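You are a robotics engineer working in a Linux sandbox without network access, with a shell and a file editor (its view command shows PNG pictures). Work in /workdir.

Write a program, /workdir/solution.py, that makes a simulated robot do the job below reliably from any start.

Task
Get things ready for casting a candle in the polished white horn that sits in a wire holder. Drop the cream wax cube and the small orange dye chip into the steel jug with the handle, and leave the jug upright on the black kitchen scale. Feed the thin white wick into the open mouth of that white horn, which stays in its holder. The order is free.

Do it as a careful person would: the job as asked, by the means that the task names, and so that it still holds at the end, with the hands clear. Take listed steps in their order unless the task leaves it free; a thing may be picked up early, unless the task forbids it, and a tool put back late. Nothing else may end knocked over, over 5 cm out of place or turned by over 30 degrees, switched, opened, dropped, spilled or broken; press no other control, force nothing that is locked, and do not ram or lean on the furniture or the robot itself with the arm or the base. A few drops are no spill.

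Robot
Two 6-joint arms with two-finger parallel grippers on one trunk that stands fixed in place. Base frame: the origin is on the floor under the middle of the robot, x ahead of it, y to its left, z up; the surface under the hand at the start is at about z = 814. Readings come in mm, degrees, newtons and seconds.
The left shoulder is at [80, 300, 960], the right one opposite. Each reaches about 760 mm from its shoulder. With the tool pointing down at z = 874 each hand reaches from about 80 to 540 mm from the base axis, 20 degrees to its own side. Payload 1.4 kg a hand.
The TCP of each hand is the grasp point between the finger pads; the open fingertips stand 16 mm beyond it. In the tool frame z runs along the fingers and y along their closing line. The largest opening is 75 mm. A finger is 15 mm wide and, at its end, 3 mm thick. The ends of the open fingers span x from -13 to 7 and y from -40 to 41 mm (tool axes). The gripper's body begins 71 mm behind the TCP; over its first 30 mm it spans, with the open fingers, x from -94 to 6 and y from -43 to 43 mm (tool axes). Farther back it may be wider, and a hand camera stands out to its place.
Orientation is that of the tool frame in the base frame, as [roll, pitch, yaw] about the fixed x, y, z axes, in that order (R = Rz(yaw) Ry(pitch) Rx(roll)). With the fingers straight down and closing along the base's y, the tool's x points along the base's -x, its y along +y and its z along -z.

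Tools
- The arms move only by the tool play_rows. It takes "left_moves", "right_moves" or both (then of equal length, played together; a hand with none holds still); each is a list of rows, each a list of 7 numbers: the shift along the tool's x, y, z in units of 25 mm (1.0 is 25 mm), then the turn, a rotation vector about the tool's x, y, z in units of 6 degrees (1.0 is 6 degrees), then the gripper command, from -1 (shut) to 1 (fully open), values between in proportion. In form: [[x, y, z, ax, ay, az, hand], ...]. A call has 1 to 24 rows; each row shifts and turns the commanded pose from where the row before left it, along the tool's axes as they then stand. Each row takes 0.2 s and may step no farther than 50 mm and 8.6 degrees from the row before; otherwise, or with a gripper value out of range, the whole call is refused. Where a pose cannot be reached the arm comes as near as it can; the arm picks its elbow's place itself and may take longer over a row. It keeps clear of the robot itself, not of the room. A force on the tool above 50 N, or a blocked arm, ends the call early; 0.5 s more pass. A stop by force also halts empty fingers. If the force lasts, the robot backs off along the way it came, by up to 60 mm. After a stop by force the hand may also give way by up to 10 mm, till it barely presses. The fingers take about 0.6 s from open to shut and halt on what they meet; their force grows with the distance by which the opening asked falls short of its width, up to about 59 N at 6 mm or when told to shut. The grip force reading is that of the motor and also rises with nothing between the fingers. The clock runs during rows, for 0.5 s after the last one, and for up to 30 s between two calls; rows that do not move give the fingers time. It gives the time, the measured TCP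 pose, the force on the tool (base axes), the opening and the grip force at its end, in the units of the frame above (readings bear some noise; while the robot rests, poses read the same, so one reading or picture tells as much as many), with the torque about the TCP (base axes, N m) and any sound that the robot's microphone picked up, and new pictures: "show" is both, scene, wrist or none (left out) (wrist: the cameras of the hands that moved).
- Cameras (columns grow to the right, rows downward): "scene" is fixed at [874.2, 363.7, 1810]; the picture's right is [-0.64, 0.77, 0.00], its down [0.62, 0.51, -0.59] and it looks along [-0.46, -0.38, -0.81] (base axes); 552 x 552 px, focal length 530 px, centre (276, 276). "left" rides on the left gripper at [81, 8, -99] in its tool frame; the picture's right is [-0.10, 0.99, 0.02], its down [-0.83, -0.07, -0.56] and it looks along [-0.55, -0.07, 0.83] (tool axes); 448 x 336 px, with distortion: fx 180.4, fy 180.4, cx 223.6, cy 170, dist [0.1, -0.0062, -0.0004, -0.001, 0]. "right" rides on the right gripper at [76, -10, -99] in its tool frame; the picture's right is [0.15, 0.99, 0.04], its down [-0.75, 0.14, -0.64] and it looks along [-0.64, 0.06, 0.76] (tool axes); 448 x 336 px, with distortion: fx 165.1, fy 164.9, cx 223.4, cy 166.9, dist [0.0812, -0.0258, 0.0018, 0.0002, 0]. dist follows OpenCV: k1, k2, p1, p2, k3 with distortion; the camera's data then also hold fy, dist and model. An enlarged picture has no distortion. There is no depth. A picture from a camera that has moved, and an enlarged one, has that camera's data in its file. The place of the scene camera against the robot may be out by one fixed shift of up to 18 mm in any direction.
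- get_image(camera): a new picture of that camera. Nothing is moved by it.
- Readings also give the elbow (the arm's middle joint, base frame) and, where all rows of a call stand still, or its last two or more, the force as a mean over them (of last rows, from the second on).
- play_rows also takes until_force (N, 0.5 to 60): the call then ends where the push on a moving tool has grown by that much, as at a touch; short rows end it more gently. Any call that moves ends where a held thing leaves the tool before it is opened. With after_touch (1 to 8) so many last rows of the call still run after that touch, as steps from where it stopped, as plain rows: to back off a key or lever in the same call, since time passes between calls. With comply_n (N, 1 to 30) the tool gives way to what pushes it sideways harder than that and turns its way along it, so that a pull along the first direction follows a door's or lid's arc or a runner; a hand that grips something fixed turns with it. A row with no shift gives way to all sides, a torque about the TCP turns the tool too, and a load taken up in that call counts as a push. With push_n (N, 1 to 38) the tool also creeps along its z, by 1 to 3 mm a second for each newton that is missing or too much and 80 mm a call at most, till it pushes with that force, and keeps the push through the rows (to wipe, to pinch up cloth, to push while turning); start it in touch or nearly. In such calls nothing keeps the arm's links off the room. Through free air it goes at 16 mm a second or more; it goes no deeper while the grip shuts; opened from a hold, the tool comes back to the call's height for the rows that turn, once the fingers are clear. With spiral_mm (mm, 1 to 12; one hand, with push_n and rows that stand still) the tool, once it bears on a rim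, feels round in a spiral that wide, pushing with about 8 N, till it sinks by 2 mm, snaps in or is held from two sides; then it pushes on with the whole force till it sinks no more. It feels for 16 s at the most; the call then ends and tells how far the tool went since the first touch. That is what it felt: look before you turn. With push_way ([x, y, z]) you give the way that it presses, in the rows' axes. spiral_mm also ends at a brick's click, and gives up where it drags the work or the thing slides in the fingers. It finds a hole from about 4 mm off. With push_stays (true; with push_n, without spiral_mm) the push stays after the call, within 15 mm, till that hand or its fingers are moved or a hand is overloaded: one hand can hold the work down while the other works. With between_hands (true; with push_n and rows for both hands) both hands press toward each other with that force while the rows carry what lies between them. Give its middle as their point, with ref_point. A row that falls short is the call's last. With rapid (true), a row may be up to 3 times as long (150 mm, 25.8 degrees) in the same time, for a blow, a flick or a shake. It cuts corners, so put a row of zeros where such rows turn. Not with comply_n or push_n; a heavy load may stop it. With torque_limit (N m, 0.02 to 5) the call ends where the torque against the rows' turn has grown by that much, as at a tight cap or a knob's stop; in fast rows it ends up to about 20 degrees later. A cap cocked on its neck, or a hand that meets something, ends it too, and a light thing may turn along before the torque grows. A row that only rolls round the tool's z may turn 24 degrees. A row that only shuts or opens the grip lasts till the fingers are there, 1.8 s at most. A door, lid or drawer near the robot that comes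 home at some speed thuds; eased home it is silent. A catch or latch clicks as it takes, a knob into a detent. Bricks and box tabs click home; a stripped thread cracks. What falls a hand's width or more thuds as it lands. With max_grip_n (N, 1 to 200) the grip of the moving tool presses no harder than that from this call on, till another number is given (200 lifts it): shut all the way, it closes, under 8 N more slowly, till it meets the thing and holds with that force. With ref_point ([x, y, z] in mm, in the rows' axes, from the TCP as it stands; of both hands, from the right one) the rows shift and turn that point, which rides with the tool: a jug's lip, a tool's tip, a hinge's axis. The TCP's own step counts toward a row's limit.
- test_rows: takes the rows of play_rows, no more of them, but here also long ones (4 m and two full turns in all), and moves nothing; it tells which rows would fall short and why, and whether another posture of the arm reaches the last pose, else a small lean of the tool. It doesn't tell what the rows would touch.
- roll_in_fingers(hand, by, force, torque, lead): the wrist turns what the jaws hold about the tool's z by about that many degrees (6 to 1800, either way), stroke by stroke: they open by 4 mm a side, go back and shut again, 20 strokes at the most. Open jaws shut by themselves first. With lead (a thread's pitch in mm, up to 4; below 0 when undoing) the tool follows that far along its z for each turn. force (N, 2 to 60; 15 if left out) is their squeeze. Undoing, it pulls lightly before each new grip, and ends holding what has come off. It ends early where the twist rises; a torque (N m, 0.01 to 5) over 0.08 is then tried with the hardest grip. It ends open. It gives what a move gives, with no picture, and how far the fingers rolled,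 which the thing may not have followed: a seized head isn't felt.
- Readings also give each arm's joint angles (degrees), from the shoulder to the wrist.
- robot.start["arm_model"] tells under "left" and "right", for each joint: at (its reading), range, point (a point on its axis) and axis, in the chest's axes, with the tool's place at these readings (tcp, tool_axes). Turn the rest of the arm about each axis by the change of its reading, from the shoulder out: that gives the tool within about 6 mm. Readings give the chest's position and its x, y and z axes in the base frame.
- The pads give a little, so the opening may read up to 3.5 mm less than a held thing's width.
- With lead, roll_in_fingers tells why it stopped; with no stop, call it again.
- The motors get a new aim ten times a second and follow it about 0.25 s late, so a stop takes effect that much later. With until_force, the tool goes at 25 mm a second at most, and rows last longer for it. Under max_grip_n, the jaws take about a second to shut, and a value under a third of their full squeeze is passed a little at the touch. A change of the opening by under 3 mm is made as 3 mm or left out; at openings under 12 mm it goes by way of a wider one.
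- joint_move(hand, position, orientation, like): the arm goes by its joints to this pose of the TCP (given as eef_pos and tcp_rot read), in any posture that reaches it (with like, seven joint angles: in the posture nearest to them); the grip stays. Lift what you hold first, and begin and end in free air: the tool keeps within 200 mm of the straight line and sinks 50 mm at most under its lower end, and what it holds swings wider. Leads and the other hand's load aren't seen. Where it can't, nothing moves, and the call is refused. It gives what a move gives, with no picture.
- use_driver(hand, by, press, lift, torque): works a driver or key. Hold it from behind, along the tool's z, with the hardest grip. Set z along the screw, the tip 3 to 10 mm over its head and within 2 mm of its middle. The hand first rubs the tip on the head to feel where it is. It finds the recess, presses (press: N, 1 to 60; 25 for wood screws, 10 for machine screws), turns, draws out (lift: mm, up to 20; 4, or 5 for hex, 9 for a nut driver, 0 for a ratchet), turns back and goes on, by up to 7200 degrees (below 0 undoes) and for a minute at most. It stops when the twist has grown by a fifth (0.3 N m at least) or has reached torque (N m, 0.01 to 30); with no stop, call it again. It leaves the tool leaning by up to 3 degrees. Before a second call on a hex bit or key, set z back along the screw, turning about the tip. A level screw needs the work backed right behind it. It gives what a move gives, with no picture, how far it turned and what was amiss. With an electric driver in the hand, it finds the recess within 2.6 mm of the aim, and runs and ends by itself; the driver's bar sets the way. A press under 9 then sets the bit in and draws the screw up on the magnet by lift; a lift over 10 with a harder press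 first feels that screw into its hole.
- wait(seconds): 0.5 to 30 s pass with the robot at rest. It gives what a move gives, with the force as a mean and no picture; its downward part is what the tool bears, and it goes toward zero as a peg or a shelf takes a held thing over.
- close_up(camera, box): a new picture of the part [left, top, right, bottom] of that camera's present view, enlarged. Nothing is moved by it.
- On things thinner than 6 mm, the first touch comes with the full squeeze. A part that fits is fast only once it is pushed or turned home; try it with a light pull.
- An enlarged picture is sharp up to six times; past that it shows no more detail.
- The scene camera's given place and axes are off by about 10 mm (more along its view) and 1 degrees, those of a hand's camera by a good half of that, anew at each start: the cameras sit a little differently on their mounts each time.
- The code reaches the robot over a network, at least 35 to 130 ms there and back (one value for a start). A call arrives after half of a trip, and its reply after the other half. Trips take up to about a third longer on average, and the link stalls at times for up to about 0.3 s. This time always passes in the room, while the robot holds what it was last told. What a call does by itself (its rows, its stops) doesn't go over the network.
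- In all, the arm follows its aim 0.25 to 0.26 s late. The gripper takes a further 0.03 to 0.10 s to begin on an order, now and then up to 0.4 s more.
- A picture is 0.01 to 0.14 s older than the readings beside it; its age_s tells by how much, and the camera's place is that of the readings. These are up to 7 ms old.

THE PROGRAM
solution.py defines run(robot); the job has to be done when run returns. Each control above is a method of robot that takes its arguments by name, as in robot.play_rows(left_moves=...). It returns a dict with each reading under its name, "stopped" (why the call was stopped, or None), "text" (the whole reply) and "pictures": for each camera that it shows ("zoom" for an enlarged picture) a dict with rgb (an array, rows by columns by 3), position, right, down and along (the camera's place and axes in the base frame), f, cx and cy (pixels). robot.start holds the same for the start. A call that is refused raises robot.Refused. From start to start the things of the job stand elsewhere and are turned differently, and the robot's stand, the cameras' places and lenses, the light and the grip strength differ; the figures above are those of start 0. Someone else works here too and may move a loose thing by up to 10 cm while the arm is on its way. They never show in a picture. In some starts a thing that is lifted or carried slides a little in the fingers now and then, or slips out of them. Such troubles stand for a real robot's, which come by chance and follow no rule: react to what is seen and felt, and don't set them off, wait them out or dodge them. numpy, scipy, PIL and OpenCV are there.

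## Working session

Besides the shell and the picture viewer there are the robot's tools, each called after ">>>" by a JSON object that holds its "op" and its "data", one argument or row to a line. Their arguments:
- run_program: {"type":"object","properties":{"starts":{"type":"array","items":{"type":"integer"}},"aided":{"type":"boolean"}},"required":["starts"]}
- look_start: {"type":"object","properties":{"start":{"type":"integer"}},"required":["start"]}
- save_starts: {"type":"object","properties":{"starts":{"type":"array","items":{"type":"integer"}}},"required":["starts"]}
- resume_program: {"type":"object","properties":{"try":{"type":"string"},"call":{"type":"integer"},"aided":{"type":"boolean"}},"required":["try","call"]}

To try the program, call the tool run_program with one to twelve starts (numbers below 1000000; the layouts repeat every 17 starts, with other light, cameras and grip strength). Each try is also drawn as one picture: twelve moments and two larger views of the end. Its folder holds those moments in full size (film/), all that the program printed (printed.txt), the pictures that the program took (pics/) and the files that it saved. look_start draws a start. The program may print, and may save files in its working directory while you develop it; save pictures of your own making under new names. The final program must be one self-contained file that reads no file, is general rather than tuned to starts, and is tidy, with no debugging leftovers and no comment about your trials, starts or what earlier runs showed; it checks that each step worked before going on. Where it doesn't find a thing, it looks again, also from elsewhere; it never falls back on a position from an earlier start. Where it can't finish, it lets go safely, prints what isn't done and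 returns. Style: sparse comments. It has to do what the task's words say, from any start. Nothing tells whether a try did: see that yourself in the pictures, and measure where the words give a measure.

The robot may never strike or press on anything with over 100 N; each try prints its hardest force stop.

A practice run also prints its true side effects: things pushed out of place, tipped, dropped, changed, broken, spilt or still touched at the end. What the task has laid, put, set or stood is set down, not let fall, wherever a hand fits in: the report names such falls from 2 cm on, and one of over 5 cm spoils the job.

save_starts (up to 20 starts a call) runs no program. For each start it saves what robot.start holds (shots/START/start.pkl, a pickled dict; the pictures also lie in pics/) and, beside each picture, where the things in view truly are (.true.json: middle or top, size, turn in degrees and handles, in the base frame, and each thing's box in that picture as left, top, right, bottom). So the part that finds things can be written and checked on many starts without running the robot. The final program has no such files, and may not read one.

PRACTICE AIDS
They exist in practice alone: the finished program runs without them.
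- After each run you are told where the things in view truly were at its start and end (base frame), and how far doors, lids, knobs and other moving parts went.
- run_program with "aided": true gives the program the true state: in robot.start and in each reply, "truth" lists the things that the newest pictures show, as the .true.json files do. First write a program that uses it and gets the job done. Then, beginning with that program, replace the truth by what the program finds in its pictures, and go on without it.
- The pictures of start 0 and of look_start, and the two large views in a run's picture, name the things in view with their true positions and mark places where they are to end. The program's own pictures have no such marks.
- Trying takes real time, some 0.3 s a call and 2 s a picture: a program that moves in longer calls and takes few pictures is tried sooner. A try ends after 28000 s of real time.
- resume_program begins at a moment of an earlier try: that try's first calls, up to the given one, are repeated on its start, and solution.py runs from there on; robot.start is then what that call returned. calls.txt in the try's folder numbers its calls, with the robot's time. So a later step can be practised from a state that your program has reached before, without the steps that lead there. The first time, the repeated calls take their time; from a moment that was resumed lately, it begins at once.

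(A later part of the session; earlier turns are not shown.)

```bash
cd /workdir && cat src/a_kin.py src/b_view.py src/c_calib.py
```

```text
from collections import Counter
from types import SimpleNamespace as Thing

import cv2
import numpy as np
from scipy import ndimage
from scipy.spatial.transform import Rotation

HANDS = ("left", "right")
SIDE = {"left": 1.0, "right": -1.0}
OTHER = {"left": "right", "right": "left"}
UP = np.array([0.0, 0.0, 1.0])
WORK_LOW, WORK_HIGH = (220.0, -680.0), (920.0, 680.0)


class Trouble(Exception):
    """A step did not work."""


# ---------------------------------------------------------------- geometry

def turn(axis, degrees):
    c, s = np.cos(np.radians(degrees)), np.sin(np.radians(degrees))
    i, j = (axis + 1) % 3, (axis + 2) % 3
    R = np.eye(3)
    R[i, i], R[i, j], R[j, i], R[j, j] = c, -s, s, c
    return R


def frame(R, p):
    T = np.eye(4)
    T[:3, :3], T[:3, 3] = R, p
    return T


def inverse(T):
    return frame(T[:3, :3].T, -T[:3, :3].T @ T[:3, 3])


def apply(T, points):
    return np.asarray(points, float) @ T[:3, :3].T + T[:3, 3]


def from_twist(v):
    """Frame from a shift (mm) and a rotation vector (degrees)."""
    return frame(cv2.Rodrigues(np.radians(np.asarray(v[3:], float)))[0], v[:3])


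def to_twist(T):
    return np.r_[T[:3, 3], Rotation.from_matrix(T[:3, :3]).as_rotvec(degrees=True)]


def shifted(T, by):
    return frame(T[:3, :3], T[:3, 3] + by)


def norm(v):
    return np.linalg.norm(v, axis=-1)


def unit(v):
    return v / np.maximum(norm(v), 1e-9)[..., None]


def wrap(degrees, period=360.0):
    return (degrees + period / 2) % period - period / 2


def heading(v):
    return float(np.degrees(np.arctan2(v[1], v[0])))


def level(degrees):
    a = np.radians(degrees)
    return np.stack([np.cos(a), np.sin(a), np.zeros_like(a)], -1)


def box_distance(points, centre, yaw, size):
    beyond = abs((points - centre) @ turn(2, yaw)) - size / 2
    return norm(np.maximum(beyond, 0)) + np.minimum(beyond.max(-1), 0)


def rod_distance(points, corners):
    start, way = corners[:-1], np.diff(corners, axis=0)
    d = points[..., None, :] - start
    return norm(d - np.clip((d * way).sum(-1) / (way * way).sum(-1), 0, 1)[..., None] * way).min(-1)


def tool_axes(yaw, tilt, lean=0.0):
    """Fingers down, swung up by tilt toward the heading yaw; lean tips the closing line."""
    return turn(2, yaw) @ turn(0, lean) @ turn(1, 180.0 - tilt)


# ---------------------------------------------------------------- the arms

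UPPER_ARM, FOREARM, FOREARM_BEND, WRIST = 264.0, 252.3, 13.76, 74.0
WRIST_TO_TCP = np.array([44.0, 0.0, 166.3])
JOINT_LOW = np.array([-140.0, -85.0, 16.0, -86.0, -85.0, -116.0])
JOINT_HIGH = np.array([140.0, 115.0, 172.0, 86.0, 85.0, 116.0])


def arm_root(hand):
    return np.array([60.0, 300.0 * SIDE[hand], 960.0])


def arm_chain(hand, q):
    """Shoulder, elbow and both wrist points, and the tool's frame."""
    R = turn(2, q[0])
    shoulder = arm_root(hand) + 20.0 * R[:, 0]
    elbow = shoulder + UPPER_ARM * (R @ turn(1, q[1]))[:, 2]
    wrist = elbow + FOREARM * (R @ turn(1, q[1] + q[2] - FOREARM_BEND))[:, 2]
    R = R @ turn(1, q[1] + q[2] + q[3])
    knuckle = wrist + WRIST * R[:, 2]
    R = R @ turn(0, q[4]) @ turn(2, q[5])
    return np.array([shoulder, elbow, wrist, knuckle]), frame(R, knuckle + R @ WRIST_TO_TCP)


def forward(hand, q):
    return arm_chain(hand, q)[1]


def solve_arm(hand, T, margin=0.0):
    """Joint angles that give the tool's frame T, or None."""
    knuckle = T[:3, 3] - T[:3, :3] @ WRIST_TO_TCP - arm_root(hand)
    swing = heading(knuckle)
    M = turn(2, -swing) @ T[:3, :3]
    pitch = np.degrees(np.arctan2(M[0, 2], M[2, 2])) % 360.0
    side = np.degrees(np.arcsin(np.clip(-M[1, 2], -1, 1)))
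    roll = np.degrees(np.arctan2(M[1, 0], M[1, 1]))
    out = np.hypot(*knuckle[:2]) - 20.0 - WRIST * np.sin(np.radians(pitch))
    up = knuckle[2] - WRIST * np.cos(np.radians(pitch))
    c = (out ** 2 + up ** 2 - UPPER_ARM ** 2 - FOREARM ** 2) / (2 * UPPER_ARM * FOREARM)
    if abs(c) > 1:
        return None
    bend = np.arccos(c)
    lift = np.degrees(np.arctan2(out, up) - np.arctan2(FOREARM * np.sin(bend), UPPER_ARM + FOREARM * c))
    elbow = np.degrees(bend) + FOREARM_BEND
    q = np.array([swing, lift, elbow, pitch - lift - elbow, side, roll])
    return q if np.all(q >= JOINT_LOW + margin) and np.all(q <= JOINT_HIGH - margin) else None


def pose_of(reply, hand):
    R = Rotation.from_euler("xyz", reply[hand + "_tcp_rot"], degrees=True).as_matrix()
    return frame(R, reply[hand + "_eef_pos"])


def joints_of(reply, hand):
    a, s = reply[hand + "_joint angles"], SIDE[hand]
    q = solve_arm(hand, pose_of(reply, hand), -20.0)
    return np.array([-s * a[0], a[1], a[3], a[4], -s * (a[5] - 90.0), -s * a[6]]) if q is None else q


# Sections of one finger in the tool's axes: z, thickness, lowest x.
FINGER = np.array([[12.5, 1.6, -7.0], [4.5, 3.3, -13.0], [-3.5, 4.7, -19.5], [-11.5, 6.0, -24.0],
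                   [-21.5, 9.7, -31.0], [-45.5, 19.9, -48.0], [-55.5, 23.1, -62.0], [-71.0, 23.5, -82.0]])
FINGER_FACE, FINGER_TIP, WIDEST = 7.5, 16.0, 75.0


def gripper_hulls(opening):
    hulls = []
    for s in (1, -1):
        rings = [[(x, s * (opening / 2 + y), z) for x in (FINGER_FACE, back) for y in (0, thick)]
                 for z, thick, back in FINGER]
        hulls += [np.array(a + b) for a, b in zip(rings, rings[1:])]
    wide = max(opening / 2 + 26, 42)
    hulls.append(np.array([(x, y, z) for x in (FINGER_FACE, -94) for y in (-wide, wide) for z in (-64, -125)]))
    return hulls


# ---------------------------------------------------------------- pictures

class View:
    """A picture freed of distortion; T is the camera's frame in the room."""

    def __init__(self, picture, camera, reply, enlarged=False):
        self.rgb = np.ascontiguousarray(picture["rgb"], np.uint8)
        self.size = np.array(self.rgb.shape[1::-1])
        self.f = float(picture["f"])
        self.c = np.array([picture["cx"], picture["cy"]], float) - 0.5
        self.K = np.array([[self.f, 0, self.c[0]], [0, self.f, self.c[1]], [0, 0, 1]])
        self.inside = np.ones(self.rgb.shape[:2], np.uint8)
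        if picture.get("dist") is not None and np.any(picture["dist"]):
            raw = self.K.copy()
            raw[1, 1] = picture.get("fy") or self.f
            where = cv2.initUndistortRectifyMap(raw, np.array(picture["dist"], float), None, self.K,
                                                self.rgb.shape[1::-1], cv2.CV_32FC1)
            self.rgb = cv2.remap(self.rgb, *where, cv2.INTER_CUBIC, borderMode=cv2.BORDER_REPLICATE)
            self.inside = cv2.remap(self.inside, *where, cv2.INTER_NEAREST)
        axes = np.array([picture["right"], picture["down"], picture["along"]], float).T
        self.T = self.given = frame(Rotation.from_matrix(axes).as_matrix(), picture["position"])
        self.camera, self.enlarged = camera, enlarged
        self.joints = {h: joints_of(reply, h) for h in HANDS}
        self.opening = {h: reply[h + "_opening"] for h in HANDS}
        self.free = self.inside.copy()

    @property
    def eye(self):
        return self.T[:3, 3]

    @property
    def tone(self):
        return np.log(cv2.cvtColor(self.rgb, cv2.COLOR_RGB2GRAY).astype(np.float32) + 25.0)

    def against_wood(self, mix=None):
        """Log colour relative to the table's, or a mix of its three channels."""
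        colour = np.log((self.rgb + np.float32(12)) / (self.wood_colour + 12).astype(np.float32))
        return colour if mix is None else colour @ np.float32(mix)

    def lens(self, local):
        return local[..., :2] / np.maximum(local[..., 2:], 1.0) * self.f + self.c

    def project(self, points):
        return self.lens((np.asarray(points, float) - self.eye) @ self.T[:3, :3])

    def rays(self, uv):
        uv = (np.asarray(uv, float) - self.c) / self.f
        return unit(np.concatenate([uv, np.ones_like(uv[..., :1])], -1)) @ self.T[:3, :3].T

    def on_plane(self, uv, z):
        d = self.rays(uv)
        return self.eye + d * ((z - self.eye[2]) / np.minimum(d[..., 2], -1e-3))[..., None]

    def pixel_mm(self, points):
        return np.maximum((np.asarray(points) - self.eye) @ self.T[:3, 2], 1.0) / self.f

    def sees(self, points):
        return sample(self.free, self.project(points), cv2.INTER_NEAREST) > 0

    def hide(self, local, margin):
        local = local[local[:, 2] > 10]
        if len(local) > 2:
            hull = cv2.convexHull(np.clip(self.lens(local), -9000, 9000).round().astype(np.int32))
            cv2.fillConvexPoly(self.free, hull, 0)
            cv2.polylines(self.free, [hull], True, 0, int(2 * margin * self.f) + 1)


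def sample(image, uv, how=cv2.INTER_LINEAR):
    flat = np.clip(uv, -30000, 30000).reshape(-1, 2).astype(np.float32)
    n = len(flat)
    grid = np.concatenate([flat, np.zeros((256 - n % 256, 2), np.float32)]).reshape(-1, 256, 2)
    out = cv2.remap(image, grid, None, how)
    return out.reshape((-1,) + image.shape[2:])[:n].reshape(uv.shape[:-1] + image.shape[2:])


def blur(image, sigma):
    return cv2.GaussianBlur(image, (0, 0), sigma)


def disc(radius):
    n = 2 * max(int(round(radius)), 1) + 1
    return cv2.getStructuringElement(cv2.MORPH_ELLIPSE, (n, n))


class Grid:
    """A level raster: rows run along x, columns along y."""

    def __init__(self, low, high, step):
        self.low, self.step = np.array(low[:2], float), step
        self.xy = np.stack(np.meshgrid(np.arange(low[0], high[0], step), np.arange(low[1], high[1], step),
                                       indexing="ij"), -1).astype(float)
        self.shape = self.xy.shape[:2]

    def points(self, z):
        return np.dstack([self.xy, np.full(self.shape, z)])

    def place(self, col_row, z):
        xy = self.low + self.step * np.asarray(col_row, float)[..., ::-1]
        return np.concatenate([xy, np.full(xy.shape[:-1] + (1,), z)], -1)

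    def cell(self, points):
        return ((np.asarray(points)[..., :2] - self.low) / self.step)[..., ::-1]

    def lay(self, view, image, z, slope=0.25):
        """The image as it would lie on the plane at z, and where that is seen."""
        plane = np.array([[0, self.step, 0], [self.step, 0, 0], np.r_[self.low, z] - view.eye]).T
        warp = (view.K @ view.T[:3, :3].T @ plane, self.shape[::-1])
        seen = cv2.warpPerspective(view.free, *warp, flags=cv2.WARP_INVERSE_MAP | cv2.INTER_NEAREST) > 0
        x, y, drop = self.xy[:, :1, 0] - view.eye[0], self.xy[:1, :, 1] - view.eye[1], view.eye[2] - z
        seen &= x * view.T[0, 2] > drop * view.T[2, 2] - y * view.T[1, 2]
        seen &= x * x < (max(drop, 0) / slope) ** 2 - y * y
        return cv2.warpPerspective(image, *warp, flags=cv2.WARP_INVERSE_MAP | cv2.INTER_LINEAR,
                                   borderMode=cv2.BORDER_REPLICATE), seen


def slopes(image, sigma, floor):
    """Gradient with its size evened out, so that faint and strong edges count alike."""
    smooth = blur(image, sigma)
    g = np.dstack([cv2.Sobel(smooth, -1, 1, 0), cv2.Sobel(smooth, -1, 0, 1)]) / 8
    return g / np.sqrt(blur((g * g).sum(2), 3 * sigma) + floor ** 2)[..., None]


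def lattice(*axes):
    return np.stack(np.meshgrid(*axes, indexing="ij"), -1).reshape(-1, len(axes))


def span(half, step):
    n = int(round(half / step))
    return np.arange(-n, n + 1) * float(step)


def across(v):
    return unit(np.stack([-v[..., 1], v[..., 0]], -1))


def like_wood(rgb, wood):
    """Where a picture has the table's colour, in light, sheen or soft shade."""
    c = blur(rgb.astype(np.float32), 0.8)
    grey, tint = c.mean(2), wood - wood.mean()
    c -= grey[..., None]
    share = c @ (tint / (tint @ tint)).astype(np.float32)
    off = np.sqrt(np.maximum((c * c).sum(2) / (tint @ tint) - share ** 2, 0))
    light = grey / wood.mean()
    return ((share > 0.42 * np.clip(light, 0.6, 1.15)) & (share < 1.7) & (off < 0.1 + 0.3 * share)
            & (light > 0.5) & (light < 1.75))


# ---------------------------------------------------------------- where the cameras and fingers really are

def joint_axes(hand, q):
    points, T = arm_chain(hand, q)
    R = turn(2, q[0])
    axes = np.array([UP, R[:, 1], R[:, 1], R[:, 1], (R @ turn(1, q[1:4].sum()))[:, 0], T[:3, 2]])
    return axes, np.vstack([arm_root(hand), points, points[3]]), T


def droop(hand, q):
    """Degrees by which the wrist bends under the gripper's weight."""
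    axes, pivots, T = joint_axes(hand, q)
    lever = np.cross(pivots[4] + 70 * T[:3, 2] - pivots, -UP)
    return (axes * lever).sum(1) * np.array([0, 0.0002, 0.0001, 0.0014, 0.0010, 0])


def finger_outline(opening):
    """Points on the fingers' outline, each with a neighbour that has the finger on its left."""
    z = np.r_[np.arange(10.5, -12, -2.0), np.arange(-12, -55, -3.0)]
    points, nexts = [], []
    for s in (1, -1):
        def outer(z):
            return np.c_[z * 0 + FINGER_FACE, s * (opening / 2 + np.interp(-z, -FINGER[:, 0], FINGER[:, 1])), z]

        def inner(z):
            return np.c_[np.interp(-z, -FINGER[:, 0], FINGER[:, 2]), z * 0 + s * opening / 2, z]

        tip = np.tile([FINGER_FACE, s * (opening / 2 + 0.7), FINGER[0, 0]], (8, 1))
        points += [outer(z), inner(z[2:-4]), tip]
        nexts += [outer(z + 0.5 * s), inner(z[2:-4] - 0.5 * s), tip - [0, 1, 0]]
    return np.vstack(points), np.vstack(nexts)


def mount_shift(views, mount):
    """How far a hand's camera sits from its given place, by the outline of the open fingers."""
    points, nexts = finger_outline(views[0].opening[views[0].camera])
    edges = np.mean([slopes(v.tone, 0.9, 0.02) for v in views], 0)

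    def project(p):
        return views[0].lens(apply(inverse(mount), p))

    normal, shift = across(project(nexts) - project(points)), np.zeros(3)
    for half, step, image in ((18, 2, blur(edges, 1.5)), (2.4, 0.6, edges), (0.6, 0.15, edges)):
        tries = shift + lattice(*[span(half, step)] * 3)
        fit = (sample(image, project(points - tries[:, None]), cv2.INTER_CUBIC) * normal).sum((1, 2))
        shift = tries[fit.argmax()]
    return shift


class Stance:
    """The pictures that one camera took from one place."""

    def __init__(self, view, slot):
        self.camera, self.slot, self.views = view.camera, slot, []
        self.q = view.joints.get(view.camera)
        self.T = view.given
        self.sheet = None


class Sheet:
    """The pattern of the table top from one stance, as seen from above."""

    def __init__(self, stance, grid, z, half):
        self.grid, self.z, self.half, self.T = grid, z, half, stance.T
        self.image = np.zeros(grid.shape, np.float32)
        self.blur = np.full(grid.shape, np.inf, np.float32)
        wood = np.zeros(grid.shape, np.float32)
        for view in sorted(stance.views, key=lambda v: v.f):
            tone, seen = grid.lay(view, np.dstack([view.tone, view.wood.astype(np.float32)]), z, 0.38)
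            self.image[seen] = np.clip(blur(tone[..., 0], 1.0) - blur(tone[..., 0], 4.0), -0.2, 0.2)[seen]
            self.blur[seen] = max(170.0 / view.f, 0.4)
            wood[seen] = tone[..., 1][seen]
        box = (2 * half + 1,) * 2
        self.usable = cv2.erode(np.isfinite(self.blur).astype(np.uint8), np.ones(box), borderValue=0) > 0
        self.usable &= cv2.blur(wood, box) > 0.55
        corner = cv2.cornerMinEigenVal(self.image, half + 1) * self.usable
        peaks = (corner == cv2.dilate(corner, disc(0.6 * half))) & (corner > 6e-6)
        self.corners = np.argwhere(peaks)[np.argsort(-corner[peaks])][:350]

    def rays(self, cells):
        return unit(apply(inverse(self.T), self.grid.place(cells, self.z)))

    def match(self, other, reach):
        h, found = self.half, []
        for r, c in self.corners[other.usable[tuple(self.corners.T)]][:130]:
            r0, c0 = max(r - reach, h), max(c - reach, h)
            fit = cv2.matchTemplate(other.image[r0 - h:r + h + reach + 1, c0 - h:c + h + reach + 1],
                                    self.image[r - h:r + h + 1, c - h:c + h + 1], cv2.TM_CCOEFF_NORMED)
            _, best, _, (j, i) = cv2.minMaxLoc(fit)
            s = fit[i - 1:i + 2, j - 1:j + 2]
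            if best < 0.68 or s.shape != (3, 3) or not other.usable[r0 + i, c0 + j]:
                continue
            mixed = (s[0, 2] + s[2, 0] - s[0, 0] - s[2, 2]) / 4
            curve = np.array([[2 * best - s[1, 0] - s[1, 2], mixed], [mixed, 2 * best - s[0, 1] - s[2, 1]]])
            if np.linalg.eigvalsh(curve)[0] < 0.015:
                continue
            d = np.linalg.solve(curve, [s[1, 2] - s[1, 0], s[2, 1] - s[0, 1]]) / 2
            if abs(d).max() < 1.2:
                found.append([c, r, c0 + j + d[0], r0 + i + d[1], self.blur[r, c], other.blur[r, c]])
        return np.array(found).reshape(-1, 6)


def plane_terms(eye, points):
    """How points on the table move with the camera and the table's height, and their spread."""
    d = points - eye
    P = np.zeros((len(d), 2, 3))
    P[:, 0, 0] = P[:, 1, 1] = 1
    P[:, :, 2] = -d[:, :2] / d[:, 2:]
    slope = np.concatenate([P, np.radians(np.cross(d[:, None], P)), -P[:, :, 2:]], 2)
    return slope, P @ P.transpose(0, 2, 1) * (d * d).sum(1)[:, None, None]


class Calibration:
    """Joint offsets, camera mounts and the table's height, from the table's pattern in all pictures."""

    BLOCK = {"scene": 1, "left": 7, "right": 22}

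    def __init__(self, start):
        arm = [1.2] * 3 + [0.45] * 3 + [0.7, 0.7, 0.8, 3.5, 2.5, 3] + [20.0] * 3
        self.spread = np.r_[40.0, [10.0] * 3, [0.9] * 3, arm, arm]
        self.first = {h: joints_of(start, h) for h in HANDS}
        self.x = np.zeros(len(self.spread))
        self.guess = min(start[h + "_eef_pos"][2] for h in HANDS) - 75.0
        self.stances, self.ties, self.wood = [], [], {}
        self.given_mount = {h: inverse(pose_of(start, h)) @ View(start["pictures"][h], h, start).given for h in HANDS}
        self.mount = dict(self.given_mount)
        self.grid = Grid(WORK_LOW, WORK_HIGH, 1.5)

    @property
    def table(self):
        return self.guess + self.x[0]

    def offsets(self, hand, q):
        b = self.BLOCK[hand]
        return self.x[b + 6:b + 12] + droop(hand, q)

    def root_shift(self, hand):
        b = self.BLOCK[hand]
        return self.x[b + 12:b + 15]

    def tool(self, hand, q):
        """The tool's true frame at the joint readings q."""
        return shifted(forward(hand, q + self.offsets(hand, q)), self.root_shift(hand))

    def joints(self, hand, T, margin=0.0):
        """The joint readings at which the tool truly is at T, or None."""
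        q = solve_arm(hand, shifted(T, -self.root_shift(hand)), -20.0)
        if q is None:
            return None
        q = q - self.offsets(hand, q)
        return q if np.all(q >= JOINT_LOW + margin) and np.all(q <= JOINT_HIGH - margin) else None

    def camera_on_tool(self, hand):
        b = self.BLOCK[hand]
        return from_twist(self.x[b:b + 6]) @ self.mount[hand]

    def add(self, view):
        if view.camera in HANDS:
            q = solve_arm(view.camera, view.given @ inverse(self.given_mount[view.camera]), -20.0)
            view.joints[view.camera] = view.joints[view.camera] if q is None else q
        last = next((s for s in self.stances[::-1] if s.camera == view.camera), None)
        if last is None or (last.q is not None and abs(last.q - view.joints[view.camera]).max() > 0.5):
            last = Stance(view, len(self.x))
            self.stances.append(last)
            self.x, self.spread = np.r_[self.x, np.zeros(6)], np.r_[self.spread, 0.14, 0.07, 0.08, 0.1, 0.2, 0.15]
        last.views.append(view)
        view.stance = last
        self.place(last)
        self.mask(view)

    def hide_robot(self, view):
        view.free = view.inside.copy()
        for hand in HANDS:
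            if hand == view.camera:
                for hull in gripper_hulls(view.opening[hand]):
                    view.hide(apply(inverse(self.camera_on_tool(hand)), hull), 0.012)
                continue
            chain, tool = arm_chain(hand, view.joints[hand] + self.offsets(hand, view.joints[hand]))
            ball = 42 * unit(lattice(*[(-1.0, 0.0, 1.0)] * 3))
            hulls = [np.vstack([a + ball, b + ball]) for a, b in zip(chain, [*chain[1:], apply(tool, [-44, 0, -110])])]
            hulls += [apply(tool, h) for h in gripper_hulls(view.opening[hand]) + [ball / 2 + [88, 0, -110]]]
            for hull in hulls:
                view.hide(apply(inverse(view.T), hull + self.root_shift(hand)), 0.004)

    def mask(self, view):
        self.hide_robot(view)
        spots = Grid((430, -600), (850, 600), 12).points(self.table)
        colours = sample(view.rgb, view.project(spots[view.sees(spots)]), cv2.INTER_NEAREST).astype(float)
        kind = (view.camera, view.enlarged)
        if len(colours) > 400 or (kind not in self.wood and len(colours)):
            red = (colours[:, 0] - colours[:, 1:].mean(1)) / (colours[:, 0] + 20.0)
            least = np.percentile(red, 85)
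            if least > 0.12 or kind not in self.wood:
                self.wood[kind] = np.median(colours[red >= min(0.65 * least, least)], 0)
        view.wood_colour = self.wood.get(kind, next(iter(self.wood.values()), np.array([120.0, 85.0, 70.0])))
        view.wood = like_wood(view.rgb, view.wood_colour)

    def place(self, stance):
        """Sets a stance's frame and notes how that follows the unknowns."""
        b = self.BLOCK[stance.camera]
        if stance.q is None:
            pivot = stance.T = stance.views[0].given @ from_twist(self.x[b:b + 6])
        else:
            q = stance.q + self.offsets(stance.camera, stance.q) + self.x[stance.slot:stance.slot + 6]
            axes, pivots, pivot = joint_axes(stance.camera, q)
            stance.T = pivot @ self.camera_on_tool(stance.camera)
        R, eye = pivot[:3, :3], stance.T[:3, 3]
        stance.columns = np.r_[0, b:b + 6]
        slope = np.block([[R, np.radians(np.cross(R.T, eye - pivot[:3, 3])).T], [0 * R, R]])
        if stance.q is not None:
            by_joint = np.vstack([np.radians(np.cross(axes, eye - pivots)).T, axes.T])
            slope = np.hstack([slope, by_joint, np.eye(6, 3), by_joint])
            stance.columns = np.r_[0, b:b + 15, stance.slot:stance.slot + 6]
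            stance.T = shifted(stance.T, self.root_shift(stance.camera))
        stance.slope = np.zeros((7, len(stance.columns)))
        stance.slope[:6, 1:], stance.slope[6, 0] = slope, 1
        for view in stance.views:
            view.T = stance.T @ inverse(stance.views[0].given) @ view.given

    def tie(self, a, b, reach):
        m = a.sheet.match(b.sheet, reach)
        if len(m) >= 5 and reach > 8:
            _, kept = cv2.estimateAffine2D(m[:, :2].copy(), m[:, 2:4].copy(), ransacReprojThreshold=2.5)
            m = m[:0] if kept is None else m[kept.ravel() > 0]
        if len(m) >= 5:
            self.ties.append((a, b, a.sheet.rays(m[:, :2]), b.sheet.rays(m[:, 2:4]), m[:, 4:, None, None] ** 2))

    def adjust(self, noises):
        support = 0.0
        for noise in noises:
            H = np.diag(self.spread ** -2.0)
            for hand in HANDS:
                axes, pivots, T = joint_axes(hand, self.first[hand])
                J = np.vstack([np.radians(np.cross(axes, T[:3, 3] - pivots)), np.eye(3)]) / 3.5
                b = self.BLOCK[hand] + 6
                H[b:b + 9, b:b + 9] += J @ J.T
            g, support = H @ self.x, 0.0
            for a, b, rays_a, rays_b, blurs in self.ties:
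                hits = []
                for s, rays in ((a, rays_a), (b, rays_b)):
                    d = rays @ s.T[:3, :3].T
                    hits.append(s.T[:3, 3] + d * (self.table - s.T[2, 3]) / np.minimum(d[:, 2:], -0.05))
                (Ja, Ca), (Jb, Cb) = (plane_terms(s.T[:3, 3], np.mean(hits, 0)) for s in (a, b))
                W = np.linalg.inv((Ca * blurs[:, 0] + Cb * blurs[:, 1]) * (noise / 1000) ** 2)
                r = (hits[0] - hits[1])[:, :2]
                trust = (1 + np.einsum("ni,nij,nj->n", r, W, r) / 3) ** -2
                support += trust.sum()
                J = np.concatenate([Ja @ a.slope, -Jb @ b.slope], 2)
                JW = J.transpose(0, 2, 1) @ (W * 0.3 * trust[:, None, None])
                columns = np.r_[a.columns, b.columns]
                np.add.at(H, np.ix_(columns, columns), np.tensordot(JW, J, ((0, 2), (0, 1))))
                np.add.at(g, columns, np.einsum("nij,nj->i", JW, r))
            self.x = self.x - np.linalg.solve(H, g)
            for stance in self.stances:
                self.place(stance)
        return support

    def tie_all(self, grid, half, reach):
        self.ties = []
        for k, stance in enumerate(self.stances):
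            stance.sheet = Sheet(stance, grid, self.table, half)
            for earlier in self.stances[:k]:
                self.tie(stance, earlier, reach)

    def restart(self, x):
        self.x = x
        for stance in self.stances:
            self.place(stance)

    def solve(self):
        views = [v for s in self.stances for v in s.views]
        for hand in HANDS:
            whole = [v for v in views if v.camera == hand and not v.enlarged]
            self.mount[hand] = shifted(self.mount[hand], mount_shift(whole, self.mount[hand]))
        self.restart(self.x)
        for view in views:
            self.mask(view)
        self.tie_all(Grid(WORK_LOW, WORK_HIGH, 3.5), 10, 30)
        tries = []
        for height in (-50, -25, 0, 25, 50):
            self.restart(np.r_[height, np.zeros(len(self.x) - 1)])
            tries.append((self.adjust((60, 40, 25, 15, 10, 7, 5, 4, 4)), self.x))
        self.restart(max(tries, key=lambda t: t[0])[1])
        self.tie_all(Grid(WORK_LOW, WORK_HIGH, 2.5), 10, 8)
        self.adjust((12, 8, 6, 4, 3, 3))
        for view in views:
            self.mask(view)
        self.tie_all(self.grid, 11, 4)
        return self.adjust((3, 2, 1.5, 1.5, 1.2, 1.2, 1.2, 1.2))

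    def register(self, view):
        """Ties a later picture to the earlier ones."""
        stance = view.stance
        stance.sheet = Sheet(stance, self.grid, self.table, 11)
        self.ties = [t for t in self.ties if t[0] is not stance]
        others = [s for s in self.stances if s.sheet and s is not stance]
        for other in others[:11] + others[11:][-3:]:
            self.tie(stance, other, 7)
        self.adjust((10, 5, 2.5, 1.5, 1.2, 1.2))
```

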